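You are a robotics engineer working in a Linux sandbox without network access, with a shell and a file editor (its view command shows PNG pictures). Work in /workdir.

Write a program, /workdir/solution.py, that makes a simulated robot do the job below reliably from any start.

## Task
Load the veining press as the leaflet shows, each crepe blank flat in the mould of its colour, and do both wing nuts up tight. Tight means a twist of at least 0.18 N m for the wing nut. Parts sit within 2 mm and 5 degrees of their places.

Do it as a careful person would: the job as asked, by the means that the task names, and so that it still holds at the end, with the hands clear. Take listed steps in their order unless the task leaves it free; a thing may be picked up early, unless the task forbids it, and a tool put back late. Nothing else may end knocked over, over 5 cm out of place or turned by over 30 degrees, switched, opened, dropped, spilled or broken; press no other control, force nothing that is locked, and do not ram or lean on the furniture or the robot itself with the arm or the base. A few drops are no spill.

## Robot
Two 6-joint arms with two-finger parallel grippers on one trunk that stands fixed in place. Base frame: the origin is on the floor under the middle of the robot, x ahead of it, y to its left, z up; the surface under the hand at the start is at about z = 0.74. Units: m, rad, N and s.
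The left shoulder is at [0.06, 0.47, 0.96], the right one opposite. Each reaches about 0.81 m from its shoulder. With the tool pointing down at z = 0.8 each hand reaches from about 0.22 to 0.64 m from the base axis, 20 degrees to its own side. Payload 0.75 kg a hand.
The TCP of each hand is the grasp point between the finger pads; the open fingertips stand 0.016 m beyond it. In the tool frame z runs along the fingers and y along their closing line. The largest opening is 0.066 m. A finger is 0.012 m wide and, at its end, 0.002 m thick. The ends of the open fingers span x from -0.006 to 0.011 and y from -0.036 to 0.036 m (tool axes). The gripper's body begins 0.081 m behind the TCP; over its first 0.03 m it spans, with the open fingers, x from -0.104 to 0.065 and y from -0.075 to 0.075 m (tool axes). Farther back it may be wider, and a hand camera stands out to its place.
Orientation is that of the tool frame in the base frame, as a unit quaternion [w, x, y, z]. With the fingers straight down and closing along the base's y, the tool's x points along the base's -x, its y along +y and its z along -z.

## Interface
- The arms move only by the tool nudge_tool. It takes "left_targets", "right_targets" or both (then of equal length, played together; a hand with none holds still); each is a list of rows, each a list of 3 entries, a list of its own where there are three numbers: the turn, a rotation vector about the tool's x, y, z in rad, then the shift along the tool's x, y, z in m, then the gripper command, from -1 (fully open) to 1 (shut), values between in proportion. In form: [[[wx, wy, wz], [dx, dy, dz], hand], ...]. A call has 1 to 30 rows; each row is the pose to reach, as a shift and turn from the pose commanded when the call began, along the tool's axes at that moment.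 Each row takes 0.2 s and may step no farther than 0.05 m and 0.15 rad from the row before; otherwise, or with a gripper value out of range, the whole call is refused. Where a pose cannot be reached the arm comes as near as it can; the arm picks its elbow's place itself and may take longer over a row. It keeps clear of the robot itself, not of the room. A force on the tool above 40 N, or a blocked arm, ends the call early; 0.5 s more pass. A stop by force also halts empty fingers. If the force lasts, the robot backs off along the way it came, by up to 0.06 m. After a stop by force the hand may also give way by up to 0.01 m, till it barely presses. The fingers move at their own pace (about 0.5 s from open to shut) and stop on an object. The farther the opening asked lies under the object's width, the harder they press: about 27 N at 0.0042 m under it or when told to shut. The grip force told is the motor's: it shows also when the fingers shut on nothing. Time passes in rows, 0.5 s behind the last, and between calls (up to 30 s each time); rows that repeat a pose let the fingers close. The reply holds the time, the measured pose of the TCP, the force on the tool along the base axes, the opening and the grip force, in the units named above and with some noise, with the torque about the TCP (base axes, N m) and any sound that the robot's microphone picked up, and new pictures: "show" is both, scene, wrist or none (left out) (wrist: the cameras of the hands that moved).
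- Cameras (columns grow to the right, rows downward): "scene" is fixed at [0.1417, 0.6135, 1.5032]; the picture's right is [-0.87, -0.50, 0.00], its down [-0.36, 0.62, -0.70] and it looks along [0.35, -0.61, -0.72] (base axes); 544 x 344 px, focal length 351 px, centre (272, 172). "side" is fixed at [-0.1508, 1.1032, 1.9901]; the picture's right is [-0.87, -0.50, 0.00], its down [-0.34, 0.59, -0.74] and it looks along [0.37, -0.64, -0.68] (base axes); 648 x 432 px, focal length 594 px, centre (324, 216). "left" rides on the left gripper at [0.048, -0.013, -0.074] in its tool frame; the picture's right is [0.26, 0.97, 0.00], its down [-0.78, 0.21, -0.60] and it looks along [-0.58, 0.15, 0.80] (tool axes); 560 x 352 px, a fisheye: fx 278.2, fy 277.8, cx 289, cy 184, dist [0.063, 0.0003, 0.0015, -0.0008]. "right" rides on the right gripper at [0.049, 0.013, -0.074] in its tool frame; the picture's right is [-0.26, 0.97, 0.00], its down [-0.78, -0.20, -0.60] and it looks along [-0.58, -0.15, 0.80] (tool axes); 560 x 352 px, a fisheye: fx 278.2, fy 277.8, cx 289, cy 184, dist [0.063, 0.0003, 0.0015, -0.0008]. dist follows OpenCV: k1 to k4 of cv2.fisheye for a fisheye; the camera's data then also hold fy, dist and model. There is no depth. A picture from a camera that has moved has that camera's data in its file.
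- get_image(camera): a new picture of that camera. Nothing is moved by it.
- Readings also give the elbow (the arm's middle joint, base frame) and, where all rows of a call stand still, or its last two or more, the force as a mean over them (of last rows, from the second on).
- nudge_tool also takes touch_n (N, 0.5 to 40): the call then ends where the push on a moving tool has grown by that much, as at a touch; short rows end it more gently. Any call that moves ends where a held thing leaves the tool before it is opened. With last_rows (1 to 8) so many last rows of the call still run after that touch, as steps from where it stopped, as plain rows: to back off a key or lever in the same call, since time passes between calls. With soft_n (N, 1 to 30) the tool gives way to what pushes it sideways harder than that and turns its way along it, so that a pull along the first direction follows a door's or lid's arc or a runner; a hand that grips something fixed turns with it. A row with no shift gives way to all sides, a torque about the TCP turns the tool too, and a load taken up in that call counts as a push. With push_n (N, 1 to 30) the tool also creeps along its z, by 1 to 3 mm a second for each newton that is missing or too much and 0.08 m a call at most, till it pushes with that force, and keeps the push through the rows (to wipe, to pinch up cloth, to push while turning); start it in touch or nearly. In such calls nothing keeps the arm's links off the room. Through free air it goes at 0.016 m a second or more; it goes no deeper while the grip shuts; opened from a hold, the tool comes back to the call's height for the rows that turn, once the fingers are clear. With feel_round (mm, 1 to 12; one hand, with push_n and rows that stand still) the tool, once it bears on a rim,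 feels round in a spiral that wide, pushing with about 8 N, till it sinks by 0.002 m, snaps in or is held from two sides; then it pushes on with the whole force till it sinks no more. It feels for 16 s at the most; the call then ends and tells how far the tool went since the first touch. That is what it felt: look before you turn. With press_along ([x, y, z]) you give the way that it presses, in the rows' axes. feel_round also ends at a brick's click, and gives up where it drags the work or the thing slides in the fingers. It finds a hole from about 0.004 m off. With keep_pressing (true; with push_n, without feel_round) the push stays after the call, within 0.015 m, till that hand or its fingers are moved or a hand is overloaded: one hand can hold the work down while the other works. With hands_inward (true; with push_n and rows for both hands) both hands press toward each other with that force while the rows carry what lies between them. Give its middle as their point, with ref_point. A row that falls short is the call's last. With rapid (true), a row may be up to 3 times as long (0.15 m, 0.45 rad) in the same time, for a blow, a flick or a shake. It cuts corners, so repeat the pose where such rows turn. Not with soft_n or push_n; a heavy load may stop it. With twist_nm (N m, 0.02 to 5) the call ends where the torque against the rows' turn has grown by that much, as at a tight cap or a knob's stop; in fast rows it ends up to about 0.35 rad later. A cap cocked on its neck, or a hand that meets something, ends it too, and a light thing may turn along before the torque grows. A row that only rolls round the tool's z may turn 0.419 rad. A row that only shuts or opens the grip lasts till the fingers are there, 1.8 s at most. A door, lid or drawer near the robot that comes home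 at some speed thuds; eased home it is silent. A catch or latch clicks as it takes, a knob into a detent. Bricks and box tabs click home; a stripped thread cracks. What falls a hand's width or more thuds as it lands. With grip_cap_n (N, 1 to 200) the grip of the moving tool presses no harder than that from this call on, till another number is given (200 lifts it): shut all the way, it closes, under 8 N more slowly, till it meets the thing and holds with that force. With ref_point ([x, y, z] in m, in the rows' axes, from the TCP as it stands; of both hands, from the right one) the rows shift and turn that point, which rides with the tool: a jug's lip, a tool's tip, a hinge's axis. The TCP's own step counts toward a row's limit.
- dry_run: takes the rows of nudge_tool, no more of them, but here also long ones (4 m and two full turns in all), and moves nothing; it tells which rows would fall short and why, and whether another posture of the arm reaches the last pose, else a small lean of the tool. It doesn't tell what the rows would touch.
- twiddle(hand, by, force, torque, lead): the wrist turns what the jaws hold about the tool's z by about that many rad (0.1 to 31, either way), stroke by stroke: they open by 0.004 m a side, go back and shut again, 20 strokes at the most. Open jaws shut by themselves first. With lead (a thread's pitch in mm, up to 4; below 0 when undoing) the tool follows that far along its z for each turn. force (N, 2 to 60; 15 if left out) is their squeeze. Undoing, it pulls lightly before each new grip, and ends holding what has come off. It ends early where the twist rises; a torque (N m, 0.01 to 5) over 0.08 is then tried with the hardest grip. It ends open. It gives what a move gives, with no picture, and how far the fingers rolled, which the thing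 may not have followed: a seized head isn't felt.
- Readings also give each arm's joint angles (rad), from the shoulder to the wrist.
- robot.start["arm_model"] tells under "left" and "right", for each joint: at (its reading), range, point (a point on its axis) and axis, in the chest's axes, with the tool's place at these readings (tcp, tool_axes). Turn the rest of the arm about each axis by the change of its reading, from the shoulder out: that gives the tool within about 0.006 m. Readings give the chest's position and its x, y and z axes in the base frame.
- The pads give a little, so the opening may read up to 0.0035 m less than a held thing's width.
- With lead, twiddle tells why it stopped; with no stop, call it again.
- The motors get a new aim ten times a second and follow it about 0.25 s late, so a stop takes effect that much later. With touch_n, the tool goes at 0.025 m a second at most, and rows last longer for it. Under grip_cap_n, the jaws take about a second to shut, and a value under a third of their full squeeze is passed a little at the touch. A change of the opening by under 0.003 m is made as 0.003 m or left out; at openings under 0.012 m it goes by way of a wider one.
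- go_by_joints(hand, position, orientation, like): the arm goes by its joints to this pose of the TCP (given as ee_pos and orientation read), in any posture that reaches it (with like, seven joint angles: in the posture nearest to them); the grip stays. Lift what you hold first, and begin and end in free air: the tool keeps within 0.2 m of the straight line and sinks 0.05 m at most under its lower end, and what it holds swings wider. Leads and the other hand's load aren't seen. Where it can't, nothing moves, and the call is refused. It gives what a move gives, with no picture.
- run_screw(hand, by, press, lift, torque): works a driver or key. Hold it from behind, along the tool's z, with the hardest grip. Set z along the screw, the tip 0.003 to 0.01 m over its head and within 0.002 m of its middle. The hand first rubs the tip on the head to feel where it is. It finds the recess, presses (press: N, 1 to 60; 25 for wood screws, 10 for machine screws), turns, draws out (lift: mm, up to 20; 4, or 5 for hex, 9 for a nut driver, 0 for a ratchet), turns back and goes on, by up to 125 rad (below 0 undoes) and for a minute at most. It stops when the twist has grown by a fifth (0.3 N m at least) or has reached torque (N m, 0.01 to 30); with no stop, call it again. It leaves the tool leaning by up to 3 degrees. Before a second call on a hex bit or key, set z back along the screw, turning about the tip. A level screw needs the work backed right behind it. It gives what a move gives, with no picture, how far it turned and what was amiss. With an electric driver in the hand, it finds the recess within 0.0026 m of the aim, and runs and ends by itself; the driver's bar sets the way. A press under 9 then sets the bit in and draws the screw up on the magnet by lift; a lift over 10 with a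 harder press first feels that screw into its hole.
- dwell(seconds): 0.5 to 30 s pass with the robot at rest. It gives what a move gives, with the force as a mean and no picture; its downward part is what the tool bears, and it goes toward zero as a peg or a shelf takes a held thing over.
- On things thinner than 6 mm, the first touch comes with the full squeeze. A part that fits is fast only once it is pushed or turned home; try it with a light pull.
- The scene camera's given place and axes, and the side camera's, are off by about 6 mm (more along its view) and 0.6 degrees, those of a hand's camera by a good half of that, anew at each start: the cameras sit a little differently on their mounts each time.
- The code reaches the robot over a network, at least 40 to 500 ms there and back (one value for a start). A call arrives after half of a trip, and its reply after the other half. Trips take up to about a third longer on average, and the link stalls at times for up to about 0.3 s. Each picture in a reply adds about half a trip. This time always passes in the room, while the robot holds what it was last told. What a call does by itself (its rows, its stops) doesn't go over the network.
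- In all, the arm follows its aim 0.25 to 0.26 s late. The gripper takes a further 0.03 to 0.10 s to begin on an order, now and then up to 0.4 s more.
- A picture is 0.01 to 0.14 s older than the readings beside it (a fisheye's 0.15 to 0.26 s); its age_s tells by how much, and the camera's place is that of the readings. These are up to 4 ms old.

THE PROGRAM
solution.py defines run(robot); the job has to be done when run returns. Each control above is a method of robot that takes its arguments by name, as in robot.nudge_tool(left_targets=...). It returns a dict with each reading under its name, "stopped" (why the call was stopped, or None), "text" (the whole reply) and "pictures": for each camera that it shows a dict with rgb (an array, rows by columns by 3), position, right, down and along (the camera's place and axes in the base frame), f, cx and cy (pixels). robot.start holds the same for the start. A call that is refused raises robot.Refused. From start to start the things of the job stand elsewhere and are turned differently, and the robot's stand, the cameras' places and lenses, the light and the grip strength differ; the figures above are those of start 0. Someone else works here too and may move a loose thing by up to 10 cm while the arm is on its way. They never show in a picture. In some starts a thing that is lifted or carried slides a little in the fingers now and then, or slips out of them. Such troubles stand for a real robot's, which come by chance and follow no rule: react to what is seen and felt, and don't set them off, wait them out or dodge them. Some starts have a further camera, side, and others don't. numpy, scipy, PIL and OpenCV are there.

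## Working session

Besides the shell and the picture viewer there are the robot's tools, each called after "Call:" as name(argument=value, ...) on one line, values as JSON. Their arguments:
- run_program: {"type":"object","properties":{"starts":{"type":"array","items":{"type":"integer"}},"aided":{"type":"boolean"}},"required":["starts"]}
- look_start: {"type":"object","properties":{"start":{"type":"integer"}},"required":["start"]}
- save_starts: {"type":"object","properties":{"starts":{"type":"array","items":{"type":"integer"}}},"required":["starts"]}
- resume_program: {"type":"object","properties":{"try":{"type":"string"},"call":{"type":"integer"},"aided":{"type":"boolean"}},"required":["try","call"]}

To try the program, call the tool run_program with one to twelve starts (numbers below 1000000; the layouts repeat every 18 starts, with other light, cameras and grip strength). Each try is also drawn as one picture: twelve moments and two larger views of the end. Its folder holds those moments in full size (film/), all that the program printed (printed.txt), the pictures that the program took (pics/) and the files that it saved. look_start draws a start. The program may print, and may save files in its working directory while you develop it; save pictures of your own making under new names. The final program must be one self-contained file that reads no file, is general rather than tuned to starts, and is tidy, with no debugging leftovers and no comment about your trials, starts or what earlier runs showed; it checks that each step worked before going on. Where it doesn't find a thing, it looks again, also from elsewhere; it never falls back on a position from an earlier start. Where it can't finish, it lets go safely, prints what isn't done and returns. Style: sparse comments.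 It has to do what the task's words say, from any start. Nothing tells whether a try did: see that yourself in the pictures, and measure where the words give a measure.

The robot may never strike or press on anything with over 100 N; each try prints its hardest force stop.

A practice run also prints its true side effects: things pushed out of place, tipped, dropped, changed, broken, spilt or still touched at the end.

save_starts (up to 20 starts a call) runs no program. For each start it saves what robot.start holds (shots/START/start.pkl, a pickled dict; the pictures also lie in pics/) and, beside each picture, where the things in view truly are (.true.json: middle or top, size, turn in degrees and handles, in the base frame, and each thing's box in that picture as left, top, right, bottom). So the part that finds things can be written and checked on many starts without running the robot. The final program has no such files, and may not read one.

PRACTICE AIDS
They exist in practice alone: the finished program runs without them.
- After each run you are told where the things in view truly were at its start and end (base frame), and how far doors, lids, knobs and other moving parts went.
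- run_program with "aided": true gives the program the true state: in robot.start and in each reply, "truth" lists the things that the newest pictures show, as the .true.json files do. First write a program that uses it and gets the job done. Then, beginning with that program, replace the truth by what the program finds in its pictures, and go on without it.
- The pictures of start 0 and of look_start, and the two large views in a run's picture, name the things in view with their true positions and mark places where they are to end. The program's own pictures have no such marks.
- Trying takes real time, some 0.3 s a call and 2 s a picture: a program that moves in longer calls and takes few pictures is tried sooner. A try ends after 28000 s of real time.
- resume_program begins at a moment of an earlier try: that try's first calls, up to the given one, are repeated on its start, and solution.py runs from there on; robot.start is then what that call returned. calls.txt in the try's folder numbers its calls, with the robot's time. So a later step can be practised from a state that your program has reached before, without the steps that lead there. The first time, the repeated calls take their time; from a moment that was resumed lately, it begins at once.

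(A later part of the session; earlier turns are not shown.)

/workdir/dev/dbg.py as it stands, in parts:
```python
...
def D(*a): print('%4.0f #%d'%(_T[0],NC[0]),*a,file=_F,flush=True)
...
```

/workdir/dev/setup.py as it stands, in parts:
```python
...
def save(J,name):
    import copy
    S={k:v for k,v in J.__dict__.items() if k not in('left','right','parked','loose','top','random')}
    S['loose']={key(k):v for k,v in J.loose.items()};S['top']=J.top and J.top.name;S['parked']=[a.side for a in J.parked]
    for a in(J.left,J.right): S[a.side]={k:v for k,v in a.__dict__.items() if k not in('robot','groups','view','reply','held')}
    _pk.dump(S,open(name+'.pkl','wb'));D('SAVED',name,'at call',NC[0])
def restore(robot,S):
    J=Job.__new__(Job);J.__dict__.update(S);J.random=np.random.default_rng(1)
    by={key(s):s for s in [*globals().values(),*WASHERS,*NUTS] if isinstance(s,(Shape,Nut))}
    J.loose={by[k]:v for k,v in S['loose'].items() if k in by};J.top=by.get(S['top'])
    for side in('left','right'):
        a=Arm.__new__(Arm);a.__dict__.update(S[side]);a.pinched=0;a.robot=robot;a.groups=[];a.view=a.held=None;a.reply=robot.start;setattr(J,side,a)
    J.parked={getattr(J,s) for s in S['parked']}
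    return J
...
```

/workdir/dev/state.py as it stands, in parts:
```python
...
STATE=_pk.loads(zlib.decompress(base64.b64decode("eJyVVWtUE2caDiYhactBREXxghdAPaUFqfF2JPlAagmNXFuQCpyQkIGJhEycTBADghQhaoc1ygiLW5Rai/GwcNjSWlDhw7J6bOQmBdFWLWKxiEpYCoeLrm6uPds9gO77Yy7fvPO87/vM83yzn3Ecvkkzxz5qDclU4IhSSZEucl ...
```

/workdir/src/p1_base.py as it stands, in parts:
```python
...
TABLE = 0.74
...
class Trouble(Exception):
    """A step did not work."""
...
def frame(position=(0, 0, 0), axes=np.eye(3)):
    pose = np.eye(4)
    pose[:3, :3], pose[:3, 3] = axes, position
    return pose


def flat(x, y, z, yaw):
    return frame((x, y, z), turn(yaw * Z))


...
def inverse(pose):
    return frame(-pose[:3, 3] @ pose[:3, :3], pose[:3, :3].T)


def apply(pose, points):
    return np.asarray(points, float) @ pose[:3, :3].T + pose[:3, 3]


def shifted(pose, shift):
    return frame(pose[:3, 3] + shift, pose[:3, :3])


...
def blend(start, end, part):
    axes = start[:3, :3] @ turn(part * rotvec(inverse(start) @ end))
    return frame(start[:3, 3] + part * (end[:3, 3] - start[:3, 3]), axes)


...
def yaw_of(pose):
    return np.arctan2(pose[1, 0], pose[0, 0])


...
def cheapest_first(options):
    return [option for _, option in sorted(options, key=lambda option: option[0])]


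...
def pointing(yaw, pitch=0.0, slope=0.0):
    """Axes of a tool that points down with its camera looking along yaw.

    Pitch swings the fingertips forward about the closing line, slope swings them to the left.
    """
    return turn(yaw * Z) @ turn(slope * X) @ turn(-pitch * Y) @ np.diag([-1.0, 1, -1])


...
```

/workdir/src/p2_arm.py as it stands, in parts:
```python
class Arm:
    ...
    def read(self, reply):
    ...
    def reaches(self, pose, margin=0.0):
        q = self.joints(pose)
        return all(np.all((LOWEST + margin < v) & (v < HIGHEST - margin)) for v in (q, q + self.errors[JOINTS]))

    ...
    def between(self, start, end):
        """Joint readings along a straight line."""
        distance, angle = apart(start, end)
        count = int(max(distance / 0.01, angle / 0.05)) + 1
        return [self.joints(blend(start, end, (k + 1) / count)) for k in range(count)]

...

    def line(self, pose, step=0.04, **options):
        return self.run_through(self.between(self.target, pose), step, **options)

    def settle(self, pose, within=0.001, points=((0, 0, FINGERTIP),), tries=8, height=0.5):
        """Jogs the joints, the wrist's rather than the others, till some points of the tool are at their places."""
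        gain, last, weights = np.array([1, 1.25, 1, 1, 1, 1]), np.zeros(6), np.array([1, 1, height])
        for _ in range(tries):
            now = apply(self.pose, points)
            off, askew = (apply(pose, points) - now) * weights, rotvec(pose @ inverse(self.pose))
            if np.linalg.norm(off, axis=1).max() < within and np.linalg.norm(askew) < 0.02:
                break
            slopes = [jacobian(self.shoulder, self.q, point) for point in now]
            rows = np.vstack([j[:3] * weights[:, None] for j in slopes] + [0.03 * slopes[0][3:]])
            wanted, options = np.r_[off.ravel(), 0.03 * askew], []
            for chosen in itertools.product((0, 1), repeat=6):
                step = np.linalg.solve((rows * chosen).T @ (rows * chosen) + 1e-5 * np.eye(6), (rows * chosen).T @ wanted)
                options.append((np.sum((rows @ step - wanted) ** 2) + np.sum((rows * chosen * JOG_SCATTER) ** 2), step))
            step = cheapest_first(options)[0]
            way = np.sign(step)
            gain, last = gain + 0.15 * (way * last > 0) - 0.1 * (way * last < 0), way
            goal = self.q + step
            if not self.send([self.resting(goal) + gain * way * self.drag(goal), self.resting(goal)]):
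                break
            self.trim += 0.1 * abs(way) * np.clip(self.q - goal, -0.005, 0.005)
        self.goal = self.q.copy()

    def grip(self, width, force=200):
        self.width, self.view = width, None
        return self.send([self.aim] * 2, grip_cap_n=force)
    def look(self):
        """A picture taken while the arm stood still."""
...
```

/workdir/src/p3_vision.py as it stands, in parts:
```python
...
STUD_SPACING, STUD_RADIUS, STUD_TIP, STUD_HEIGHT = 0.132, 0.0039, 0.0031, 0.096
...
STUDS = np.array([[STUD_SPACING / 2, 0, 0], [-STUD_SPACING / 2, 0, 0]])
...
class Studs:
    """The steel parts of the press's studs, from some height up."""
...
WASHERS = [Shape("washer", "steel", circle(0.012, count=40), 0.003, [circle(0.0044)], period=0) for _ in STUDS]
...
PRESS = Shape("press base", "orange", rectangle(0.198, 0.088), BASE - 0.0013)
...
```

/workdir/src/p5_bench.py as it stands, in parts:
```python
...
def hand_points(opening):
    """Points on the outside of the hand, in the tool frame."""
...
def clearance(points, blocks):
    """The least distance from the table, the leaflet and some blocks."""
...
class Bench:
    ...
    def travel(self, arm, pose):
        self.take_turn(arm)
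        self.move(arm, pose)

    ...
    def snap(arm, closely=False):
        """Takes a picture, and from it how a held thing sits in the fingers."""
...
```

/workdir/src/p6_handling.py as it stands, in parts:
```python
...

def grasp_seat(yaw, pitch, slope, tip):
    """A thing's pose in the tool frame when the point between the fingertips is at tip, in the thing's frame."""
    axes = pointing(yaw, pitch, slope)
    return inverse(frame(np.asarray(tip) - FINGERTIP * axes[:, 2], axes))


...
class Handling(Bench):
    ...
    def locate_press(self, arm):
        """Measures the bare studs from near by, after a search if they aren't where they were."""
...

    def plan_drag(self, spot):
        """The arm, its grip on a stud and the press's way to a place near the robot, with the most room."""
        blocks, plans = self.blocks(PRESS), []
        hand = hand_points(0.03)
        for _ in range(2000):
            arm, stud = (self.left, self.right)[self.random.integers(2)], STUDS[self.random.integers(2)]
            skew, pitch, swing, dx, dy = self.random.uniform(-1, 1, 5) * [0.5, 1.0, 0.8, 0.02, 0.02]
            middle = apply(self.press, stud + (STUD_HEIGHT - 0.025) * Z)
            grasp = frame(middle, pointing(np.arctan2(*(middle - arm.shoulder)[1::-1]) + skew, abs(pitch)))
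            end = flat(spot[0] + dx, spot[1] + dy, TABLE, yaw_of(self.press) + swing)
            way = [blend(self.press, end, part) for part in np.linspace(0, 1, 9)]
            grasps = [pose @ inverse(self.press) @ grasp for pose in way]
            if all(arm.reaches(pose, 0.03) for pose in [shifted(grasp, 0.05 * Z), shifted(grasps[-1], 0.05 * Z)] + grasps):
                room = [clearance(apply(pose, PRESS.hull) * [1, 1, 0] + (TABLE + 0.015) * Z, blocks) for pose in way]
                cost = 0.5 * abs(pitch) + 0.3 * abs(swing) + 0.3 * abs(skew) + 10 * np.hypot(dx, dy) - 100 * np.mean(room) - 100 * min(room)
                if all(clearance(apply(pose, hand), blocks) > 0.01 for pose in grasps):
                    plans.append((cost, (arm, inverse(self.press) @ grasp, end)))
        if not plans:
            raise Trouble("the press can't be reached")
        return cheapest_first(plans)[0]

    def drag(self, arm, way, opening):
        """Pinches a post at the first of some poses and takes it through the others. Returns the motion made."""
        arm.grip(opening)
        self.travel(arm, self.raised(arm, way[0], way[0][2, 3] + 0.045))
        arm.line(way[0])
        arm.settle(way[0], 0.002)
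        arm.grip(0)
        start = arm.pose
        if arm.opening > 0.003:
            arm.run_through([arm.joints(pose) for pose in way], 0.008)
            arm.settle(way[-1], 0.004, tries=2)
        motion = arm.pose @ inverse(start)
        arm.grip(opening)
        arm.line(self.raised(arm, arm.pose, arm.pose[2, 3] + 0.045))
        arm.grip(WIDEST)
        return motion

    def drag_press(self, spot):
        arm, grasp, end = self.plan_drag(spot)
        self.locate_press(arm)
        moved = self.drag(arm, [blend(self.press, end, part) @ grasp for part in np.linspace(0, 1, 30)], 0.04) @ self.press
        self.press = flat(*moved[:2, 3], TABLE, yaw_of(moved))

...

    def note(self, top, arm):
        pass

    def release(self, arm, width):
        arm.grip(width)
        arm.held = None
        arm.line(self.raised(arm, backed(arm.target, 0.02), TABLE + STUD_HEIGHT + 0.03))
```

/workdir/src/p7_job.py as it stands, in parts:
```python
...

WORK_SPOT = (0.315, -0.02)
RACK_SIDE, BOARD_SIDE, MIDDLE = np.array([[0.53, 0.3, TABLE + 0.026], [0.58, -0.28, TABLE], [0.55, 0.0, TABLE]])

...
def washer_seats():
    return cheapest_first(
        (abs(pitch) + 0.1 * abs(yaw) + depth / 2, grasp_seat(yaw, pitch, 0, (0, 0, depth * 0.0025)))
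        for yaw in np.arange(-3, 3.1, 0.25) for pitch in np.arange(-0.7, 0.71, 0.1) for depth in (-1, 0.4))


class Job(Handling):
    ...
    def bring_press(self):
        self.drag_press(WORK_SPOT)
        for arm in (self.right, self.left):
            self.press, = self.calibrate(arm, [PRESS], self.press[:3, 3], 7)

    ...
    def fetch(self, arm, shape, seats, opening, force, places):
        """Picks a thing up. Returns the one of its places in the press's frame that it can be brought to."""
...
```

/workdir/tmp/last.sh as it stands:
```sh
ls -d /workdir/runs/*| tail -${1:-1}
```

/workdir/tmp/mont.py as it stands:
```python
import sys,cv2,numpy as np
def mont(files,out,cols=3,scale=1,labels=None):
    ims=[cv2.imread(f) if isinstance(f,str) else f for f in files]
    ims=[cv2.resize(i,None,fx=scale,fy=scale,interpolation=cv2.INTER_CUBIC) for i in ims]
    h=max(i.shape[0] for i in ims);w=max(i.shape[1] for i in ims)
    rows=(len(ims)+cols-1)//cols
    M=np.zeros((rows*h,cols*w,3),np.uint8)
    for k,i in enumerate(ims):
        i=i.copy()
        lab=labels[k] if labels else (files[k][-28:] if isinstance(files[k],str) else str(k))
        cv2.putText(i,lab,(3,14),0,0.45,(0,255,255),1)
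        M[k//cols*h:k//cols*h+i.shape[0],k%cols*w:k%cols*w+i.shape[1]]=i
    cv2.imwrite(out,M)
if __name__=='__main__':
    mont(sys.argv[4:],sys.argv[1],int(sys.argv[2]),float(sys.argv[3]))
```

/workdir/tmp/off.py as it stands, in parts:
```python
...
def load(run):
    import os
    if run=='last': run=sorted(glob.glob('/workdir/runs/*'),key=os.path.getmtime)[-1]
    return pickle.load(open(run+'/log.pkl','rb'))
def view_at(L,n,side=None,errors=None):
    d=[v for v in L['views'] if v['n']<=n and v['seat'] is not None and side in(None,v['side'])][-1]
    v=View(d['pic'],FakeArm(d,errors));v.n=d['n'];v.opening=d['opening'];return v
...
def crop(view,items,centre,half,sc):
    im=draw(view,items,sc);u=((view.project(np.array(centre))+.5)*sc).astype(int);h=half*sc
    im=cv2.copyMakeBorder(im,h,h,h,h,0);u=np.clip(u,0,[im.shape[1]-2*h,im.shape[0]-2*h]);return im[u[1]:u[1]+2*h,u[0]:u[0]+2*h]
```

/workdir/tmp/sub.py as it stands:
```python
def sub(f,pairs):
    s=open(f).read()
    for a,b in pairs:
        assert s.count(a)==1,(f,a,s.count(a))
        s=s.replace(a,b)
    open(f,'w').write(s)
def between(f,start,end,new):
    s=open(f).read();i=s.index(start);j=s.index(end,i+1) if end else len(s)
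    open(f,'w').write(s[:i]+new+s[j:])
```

```bash
cd /workdir && cat > tmp/ed.py <<'E'
exec(open('tmp/sub.py').read())
between('src/p6_handling.py','    def plan_drag','    def drag(','''    def strain(self, press):
        """How far a place of the press is from being in easy reach of both arms."""
        studs = np.linalg.norm((apply(press, STUDS) - self.right.shoulder)[:, :2], axis=1).max()
        return max(studs - 0.55, np.linalg.norm((press[:3, 3] - self.left.shoulder)[:2]) - 0.56)

    def plan_drag(self):
        """The arm, its grip on a stud and the press's way to a place near the robot, with the most room."""
        blocks, plans = self.blocks(PRESS), []
        hand = hand_points(0.03)
        for _ in range(2500):
            arm, stud = (self.left, self.right)[self.random.integers(2)], STUDS[self.random.choice(self.bare)]
            skew, pitch, swing, dx, dy = self.random.uniform(-1, 1, 5) * [0.5, 1.0, 0.8, 0.015, 0.02]
            middle = apply(self.press, stud + max(STUD_HEIGHT - 0.025, self.stack + 0.022) * Z)
            grasp = frame(middle, pointing(np.arctan2(*(middle - arm.shoulder)[1::-1]) + skew, abs(pitch)))
            end = flat(WORK_SPOT[0] + dx, WORK_SPOT[1] + dy, TABLE, yaw_of(self.press) + swing)
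            way = [blend(self.press, end, part) for part in np.linspace(0, 1, 9)]
            grasps = [pose @ inverse(self.press) @ grasp for pose in way]
            if all(arm.reaches(pose, 0.03) for pose in [shifted(grasp, 0.04 * Z), shifted(grasps[-1], 0.04 * Z)] + grasps):
                room = np.minimum([clearance(apply(pose, PRESS.hull) * [1, 1, 0] + (TABLE + 0.015) * Z, blocks) for pose in way], 0.02)
                cost = 0.5 * abs(pitch) + 0.3 * abs(swing) + 0.3 * abs(skew) + 40 * self.strain(end) - 100 * np.mean(room) - 100 * min(room)
                if all(clearance(apply(pose, hand), blocks) > 0.01 for pose in grasps):
                    plans.append((cost, (arm, inverse(self.press) @ grasp, end)))
        if not plans:
            raise Trouble("the press can't be reached")
        return cheapest_first(plans)[0]

''')
sub('src/p6_handling.py',[('''    def drag_press(self, spot):
        arm, grasp, end = self.plan_drag(spot)''','''    def drag_press(self):
        arm, grasp, end = self.plan_drag()'''),
('''def grasp_seat''','''WORK_SPOT = (0.31, -0.025)


def grasp_seat'''),
('''    def note(''','''    def hover(self, arm, goal, within=0.0004):
        """Brings a held thing to rest at a pose in free air, as exactly as the arm can."""
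        pose = goal @ inverse(arm.held[1])
        arm.line(shifted(pose, 0.002 * Z))
        return arm.settle(pose, within, apply(arm.held[1], arm.held[0].holes), 14, 0.4)

    def note(''')])
sub('src/p7_job.py',[('WORK_SPOT = (0.315, -0.02)\n',''),('self.drag_press(WORK_SPOT)','self.drag_press()')])
sub('src/p2_arm.py',[('''    def line(self, pose, step=0.04, **options):
''','''    def line(self, pose, step=0.04, **options):
        if not self.reaches(pose, -0.02):
            raise Trouble(f"the {self.side} arm does not reach")
'''),
('''        for _ in range(tries):
            now =''','''        for left in range(tries, -1, -1):
            now ='''),
('''            if np.linalg.norm(off, axis=1).max() < within and np.linalg.norm(askew) < 0.02:''','''            if np.linalg.norm(off, axis=1).max() < within and np.linalg.norm(askew) < 0.02 or not left:'''),
('''        self.goal = self.q.copy()

    def grip''','''        self.goal = self.q.copy()
        return np.linalg.norm(off, axis=1).max()

    def grip''')])
E
python3 tmp/ed.py
cat > dev/e22.py <<'E'
@guarded
def run(robot):
    J=restore(robot,STATE);arm=J.right
    D('strain',J.strain(J.press));J.drag_press();J.locate_press(arm);D('strain',J.strain(J.press));save(J,'s1')
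    for stud,offs in((0,(0.0025*X,0.0025*Y,0.0015*X,-0.0015*Y,0*X)),(1,(0*X,))):
        W=WASHERS[stud];J.loose[W]=J.board@frame((0.06 if stud else -0.06,-0.1,0.026))
        for off in offs:
            places=[flat(*STUDS[stud,:2],STUD_HEIGHT+0.0008,yaw) for yaw in np.arange(0,6.2,0.3)]
            place=J.fetch(arm,W,washer_seats(),0.04,200,places)
            J.locate_press(arm);top=shifted(J.press@place,off)
            J.travel(arm,shifted(top,0.012*Z)@inverse(arm.held[1]));J.snap(arm,True)
            n=NC[0];e=J.hover(arm,top);D('hover',off*1e3,'left %.2f'%(e*1e3),NC[0]-n);J.snap(arm,True);J.note(top,arm)
            J.release(arm,0.04);arm.look();t=[t for t in arm.reply['truth'] if 'washer' in t['name'] or 'base' in t['name']];D([(x['centre'],x['tilt']) for x in t])
            t=min([x for x in t if 'washer' in x['name']],key=lambda x:np.linalg.norm(x['centre']-top[:3,3]))
            J.loose[W]=frame(np.array(t['centre'])-0.0015*Z)
        del J.loose[W]
    save(J,'s2')
E
./build.sh dev/dbg.py dev/setup.py dev/state.py dev/e22.py
```

```text
(no output)
```

Call:
resume_program(try="028_start1", call=409, aided=true)

```text
start 1: the program ran to its end; ended at 1390 s after 296 calls; force stops 1, the hardest at 40 N; side effects: none; picture: runs/034_start1/film.png
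truly, at the start (base frame, m): veining press base middle [0.534, 0.103, 0.788], turned -11.0 degrees; leaf mould middle [0.564, 0.377, 0.773], turned -86.0 degrees; wired leaf blank middle [0.682, -0.205, 0.767], turned -90.0 degrees; petal mould middle [0.412, 0.366, 0.773], turned -86.0 degrees; wired petal blank middle [0.617, -0.205, 0.767], turned -90.0 degrees; cover mould middle [0.64, 0.383, 0.773], turned -86.0 degrees; pressure plate middle [0.488, 0.371, 0.773], turned -86.0 degrees; thick washer middle [0.481, -0.145, 0.767], turned -90.0 degrees; thick washer middle [0.482, -0.265, 0.767], turned -90.0 degrees; wing nut middle [0.532, -0.089, 0.75], turned 25.0 degrees; wing nut middle [0.51, -0.302, 0.766], turned -11.0 degrees; blank board middle [0.582, -0.205, 0.755], turned -90.0 degrees; blue linen napkin middle [0.527, -0.51, 0.76], its own corners [[0.515, -0.512, 0.741], [0.455, -0.566, 0.741], [0.544, -0.542, 0.787], [0.643, -0.487, 0.741]], 16% lying open
truly, at the end (base frame, m): veining press base middle [0.307, -0.019, 0.788], turned -15.0 degrees; leaf mould middle [0.307, -0.019, 0.769], turned 165.0 degrees; petal mould middle [0.307, -0.019, 0.783], turned 165.0 degrees; cover mould middle [0.306, -0.019, 0.797], turned 164.0 degrees; pressure plate middle [0.307, -0.018, 0.811], turned 164.0 degrees; thick washer middle [0.371, -0.049, 0.828], turned 72.0 degrees; thick washer middle [0.37, -0.035, 0.834], turned 65.0 degrees; wing nut middle [0.532, -0.089, 0.75], turned 25.0 degrees; wing nut middle [0.42, -0.334, 0.766], turned -18.0 degrees; blue linen napkin middle [0.527, -0.51, 0.76], its own corners [[0.515, -0.512, 0.741], [0.455, -0.566, 0.741], [0.544, -0.542, 0.787], [0.643, -0.487, 0.741]], 16% lying open; blank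 board middle [0.504, -0.245, 0.755], turned -96.0 degrees; mould board middle [0.526, 0.374, 0.753], turned -86.0 degrees; yellow t-shirt middle [0.568, 0.668, 0.775], its own corners (two of the hem, then the upper outer ends) [[0.628, 0.693, 0.741], [0.577, 0.646, 0.741], [0.464, 0.68, 0.742], [0.544, 0.708, 0.741]], the middle of its top edge [0.552, 0.689, 0.817], 17% lying open
```

```bash
cd /workdir && cat $(sh tmp/last.sh)/dbg.txt | cut -c1-200
```

```text
   0 #0 strain 0.03567870788887895
 882 #7    fit studs 2 (326.1 9.8 740.0 yaw 1.9 tilt 0.0) m 0.83 s 1.00 moved [-0.01 -0.15  0.   -0.    0.   -0.24]
 902 #17 drag_press  -> None
 920 #25    fit studs 2 (314.8 -5.3 740.0 yaw -25.5 tilt 0.0) m 0.52 s 1.00 moved [ 1.77  0.75 -0.    0.    0.   -0.27]
 935 #31 measure right pressure plate -> (309.4 -18.1 804.0 yaw 165.8 tilt 0.0)
 935 #31 find right pressure plate -> (309.4 -18.1 804.0 yaw 165.8 tilt 0.0)
 944 #36    fit studs 2 (310.7 -17.7 740.0 yaw -14.1 tilt 0.0) m 0.79 s 0.88 moved [ 1.26  0.42 -0.    0.    0.    0.02]
 944 #36 strain -0.01164230745164807
 944 #36 SAVED s1 at call 36
 953 #41 measure right washer -> (413.0 -173.6 766.8 yaw -95.7 tilt 2.0)
 953 #41 choose_seat right washer -> pos [ 0.   0.  13.5] toolz [ 0.  0. -1.] tooly [0. 1. 0.]
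 969 #50    held washer m 0.98 moved [ 0.13 -0.53 -0.37 -1.96  0.74  0.01]
 969 #50 pick right washer -> None
 979 #54    held washer m 0.98 moved [ 0.19  0.03 -0.44  1.05 -0.25  0.01]
 979 #54    fit studs 2 (310.4 -17.4 740.0 yaw -14.4 tilt 0.0) m 0.84 s 1.00 moved [-0.34  0.27 -0.    0.    0.   -0.23]
 986 #60 hover [2.5 0.  0. ] left 0.30 4
 988 #61    at [-0.18  0.1   1.11] open 22.7
 991 #64 [([0.31, -0.019, 0.788], 0), ([0.462, -0.04, 0.741], 0), ([0.399, -0.294, 0.767], 0)]
 999 #69 measure right washer -> (463.6 -38.9 739.7 yaw 5.9 tilt 0.2)
 999 #69 choose_seat right washer -> pos [ 0.  0. 17.] toolz [ 0.  0. -1.] tooly [0. 1. 0.]
1017 #83    held washer m 0.94 moved [-1.4  -1.14  1.12 -1.06 -0.43 -0.01]
1017 #83 pick right washer -> None
1026 #87    held washer m 0.98 moved [-0.51 -0.13  0.82  1.41 -1.21  0.02]
1026 #87    fit studs 2 (310.9 -17.7 740.0 yaw -14.3 tilt 0.0) m 0.75 s 1.00 moved [ 0.53 -0.25 -0.    0.    0.    0.06]
1036 #93 hover [0.  2.5 0. ] left 0.24 4
1037 #94    at [0.16 0.11 0.15] open 21.1
1041 #97 [([0.31, -0.019, 0.788], 0), ([0.374, -0.036, 0.819], 0), ([0.399, -0.294, 0.767], 0)]
1050 #102 measure right washer -> (374.5 -34.3 818.2 yaw 3.7 tilt 0.9)
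1050 #102 choose_seat right washer -> pos [ 0.  0. 17.] toolz [ 0.  0. -1.] tooly [0. 1. 0.]
1064 #112 pick right washer -> None
1071 #116    fit studs 2 (310.6 -18.6 740.0 yaw -14.9 tilt 0.0) m 0.83 s 0.90 moved [-0.28 -0.95 -0.    0.    0.   -0.57]
1083 #126 hover [1.5 0.  0. ] left 0.28 8
1084 #127    at [-0.14 -0.22 -0.08] open 21.1
1087 #130 [([0.31, -0.02, 0.788], 0), ([0.374, -0.039, 0.833], 57), ([0.399, -0.294, 0.767], 0)]
1096 #134 measure right washer -> None
1114 #144 measure right washer -> (401.1 -292.4 766.4 yaw 0.7 tilt 1.6)
1114 #144 find right washer -> (401.1 -292.4 766.4 yaw 0.7 tilt 1.6)
1114 #144 choose_seat right washer -> pos [ 0.   0.  13.5] toolz [ 0.  0. -1.] tooly [0. 1. 0.]
1129 #153    held washer m 0.96 moved [-0.15 -0.5  -0.2   2.8   1.72 -0.01]
1129 #153 pick right washer -> None
1134 #155    held washer m 0.90 moved [ 0.08 -0.   -0.16  0.83 -1.03 -0.07]
1138 #158    fit studs 2 (310.6 -18.6 740.0 yaw -14.7 tilt 0.0) m 0.49 s 0.96 moved [-0.05 -0.02  0.    0.   -0.    0.16]
1151 #164 measure right pressure plate -> (308.8 -19.2 804.0 yaw 165.2 tilt 0.0)
1151 #164 find right pressure plate -> (308.8 -19.2 804.0 yaw 165.2 tilt 0.0)
1159 #168    fit studs 2 (310.5 -18.7 740.0 yaw -14.8 tilt 0.0) m 0.47 s 1.00 moved [ 1.73  0.51 -0.   -0.   -0.    0.05]
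1176 #175    held washer m 0.94 moved [ 0.41  0.04 -0.47 -0.14  1.28  0.1 ]
1176 #175 measure right pressure plate -> (309.1 -19.1 804.0 yaw 165.2 tilt 0.0)
1176 #175 find right pressure plate -> (309.1 -19.1 804.0 yaw 165.2 tilt 0.0)
1185 #180    fit studs 2 (310.9 -18.4 740.0 yaw -14.4 tilt 0.0) m 0.56 s 1.00 moved [ 1.82  0.66 -0.   -0.   -0.    0.38]
1192 #183    held washer m 0.98 moved [ 0.43  0.05 -0.59 -0.08  1.61  0.11]
1201 #188 measure right pressure plate -> (309.3 -19.3 804.0 yaw 165.3 tilt 0.0)
1201 #188 find right pressure plate -> (309.3 -19.3 804.0 yaw 165.3 tilt 0.0)
1212 #192    fit studs 2 (310.1 -18.4 740.0 yaw -14.9 tilt 0.0) m 0.64 s 0.94 moved [ 0.85  0.84 -0.   -0.   -0.   -0.21]
1215 #194    held washer m 1.00 moved [-0.39 -0.05  0.73 -0.07 -1.19 -0.06]
1231 #209 hover [-0.  -1.5 -0. ] left 2.05 15
1232 #210    at [ 1.68 -0.93  2.21] open 22.6
1236 #214 [([0.31, -0.02, 0.788], 0), ([0.373, -0.045, 0.829], 67), ([0.376, -0.063, 0.819], 0)]
1243 #218 measure right washer -> (376.7 -61.5 818.1 yaw 0.4 tilt 1.1)
1243 #218 choose_seat right washer -> pos [ 0.   0.  13.5] toolz [ 0.  0. -1.] tooly [0.95 0.32 0.  ]
1264 #233    held washer m 0.90 moved [-2.36  2.05  0.61 -0.88  1.65 -0.  ]
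1264 #233 pick right washer -> None
1273 #237    fit studs 2 (308.4 -17.8 740.0 yaw -15.0 tilt 0.0) m 0.53 s 0.84 moved [-1.76  0.67 -0.   -0.    0.   -0.11]
1277 #239    held washer m 0.96 moved [ 0.3   0.22 -0.49 -1.38  0.26  0.04]
1291 #245 measure right pressure plate -> (307.0 -16.9 804.0 yaw 164.6 tilt 0.0)
1291 #245 find right pressure plate -> (307.0 -16.9 804.0 yaw 164.6 tilt 0.0)
1299 #250    fit studs 2 (307.9 -17.7 740.0 yaw -15.3 tilt 0.0) m 0.71 s 1.00 moved [ 0.92 -0.75 -0.    0.    0.    0.14]
1307 #255 hover [0. 0. 0.] left 0.28 3
1308 #257    at [-0.06 -0.38  0.12] open 21.3
1312 #260 [([0.307, -0.019, 0.788], 0), ([0.371, -0.049, 0.828], 51), ([0.37, -0.035, 0.834], 44)]
1320 #264 measure right washer -> None
1350 #277 measure right washer -> None
1362 #283 measure right washer -> None
1377 #290 measure right washer -> None
1389 #295   STOP right stopped in row 7 (right hand): the force on the tool passed its limit at 40 N (the readings are from after the stop); the commanded pose is now the measured one ['stops so far: 
1390 #296 measure right washer TROUBLE the right arm was stopped on its way
1390 #296 find right washer TROUBLE the right arm was stopped on its way
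1390 #296 Traceback (most recent call last):
  File "solution.py", line 1388, in run
    try: f(robot)
         ~^^^^^^^
  File "solution.py", line 1443, in run
    place=J.fetch(arm,W,washer_seats(),0.04,200,places)
  File "solution.py", line 1311, in fetch
    pose = self.find(arm, shape, self.loose[shape][:3, 3])
  File "solution.py", line 1381, in g
    try: r=f(self,*a,**k)
           ~^^^^^^^^^^^^^
  File "solution.py", line 1025, in find
    pose = self.measure(arm, shape, guess, spread)
  File "solution.py", line 1381, in g
    try: r=f(self,*a,**k)
           ~^^^^^^^^^^^^^
  File "solution.py", line 1005, in measure
    views = self.views_of(arm, points, (0.12 + 0.3 * size, 0.15 + 0.6 * size), count)
  File "solution.py", line 998, in views_of
    views.append(self.peer(arm, max(options, key=merit)[1]))
                 ~~~~~~~~~^^^^^^^^^^^^^^^^^^^^^^^^^^^^^^^^^
  File "solution.py", line 968, in peer
    self.travel(arm, pose)
    ~~~~~~~~~~~^^^^^^^^^^^
  File "solution.py", line 920, in travel
    self.move(arm, pose)
    ~~~~~~~~~^^^^^^^^^^^
  File "solution.py", line 933, in move
    raise Trouble(f"the {arm.side} arm was stopped on its way")
<run_path>.Trouble: the right arm was stopped on its way

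1390 #296 cpu 32
```

```bash
cd /workdir && cat > tmp/v1.py <<'E'
exec(open('/workdir/tmp/off.py').read())
L=load('last');ims=[]
for n,p in ((56,flat(.3104,-.0174,.74,np.radians(-14.4))),(61,flat(.3104,-.0174,.74,np.radians(-14.4))),(89,flat(.3109,-.0177,.74,np.radians(-14.3))),(94,flat(.3109,-.0177,.74,np.radians(-14.3))),(118,flat(.3106,-.0186,.74,np.radians(-14.9))),(127,flat(.3106,-.0186,.74,np.radians(-14.9))),(130,flat(.3106,-.0186,.74,np.radians(-14.9))),(260,flat(.3079,-.0177,.74,np.radians(-15.3)))):
    v=view_at(L,n);print(n,v.n,v.hand()[:3,0],v.hand()[:3,3]);ims.append(crop(v,[(Studs(0.081),p)],apply(p,STUDS[0]+0.094*Z),48,4))
mont(ims,'tmp/m1.png',4)
for n in (290,292,294,296):
    v=view_at(L,n);print(v.n,v.hand()[:3,3],v.hand()[:3,2],v.hand()[:3,0])
E
python3 tmp/v1.py; grep -n "stops so far" runs/034_start1/dbg.txt | cut -c200-900
```

```text
56 56 [-0.58 -0.81 -0.  ] [ 0.38 -0.03  0.87]
61 61 [-0.58 -0.81  0.  ] [ 0.38 -0.03  0.85]
89 89 [-0.58 -0.82  0.01] [ 0.37 -0.03  0.87]
94 94 [-0.58 -0.81  0.  ] [ 0.37 -0.03  0.86]
118 118 [-0.59 -0.81  0.01] [ 0.37 -0.04  0.87]
127 127 [-0.59 -0.81  0.  ] [ 0.37 -0.04  0.85]
130 130 [-0.59 -0.81  0.01] [ 0.37 -0.04  0.87]
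260 260 [-0.64 -0.77 -0.03] [ 0.37 -0.03  0.87]
290 [ 0.37 -0.    0.87] [ 0.1  -0.23 -0.97] [-0.96  0.22 -0.15]
292 [ 0.23 -0.25  0.99] [ 0.26 -0.04 -0.96] [-0.93  0.26 -0.26]
294 [ 0.54 -0.45  1.  ] [-0.17  0.16 -0.97] [-0.08  0.98  0.17]
294 [ 0.54 -0.45  1.  ] [-0.17  0.16 -0.97] [-0.08  0.98  0.17]
ar: 1, the hardest at 40 N', 'stopped in row 7 (right hand): the force on the tool passed its limit at 40 N (the readings are from after the stop); the commanded pose is now the measured one']
```

View /workdir/tmp/m1.png

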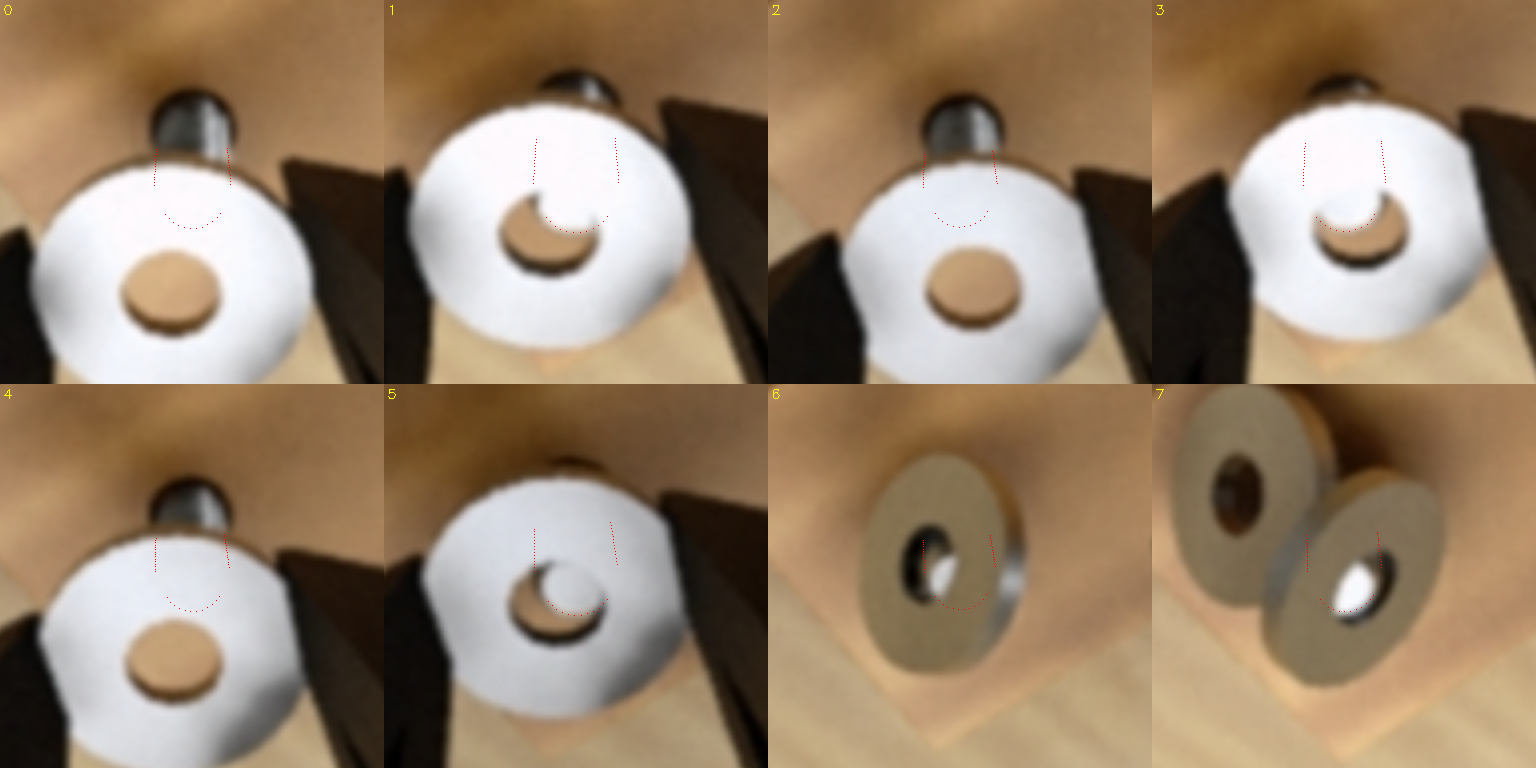

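View /workdir/runs/034_start1/film/11_1390s.png

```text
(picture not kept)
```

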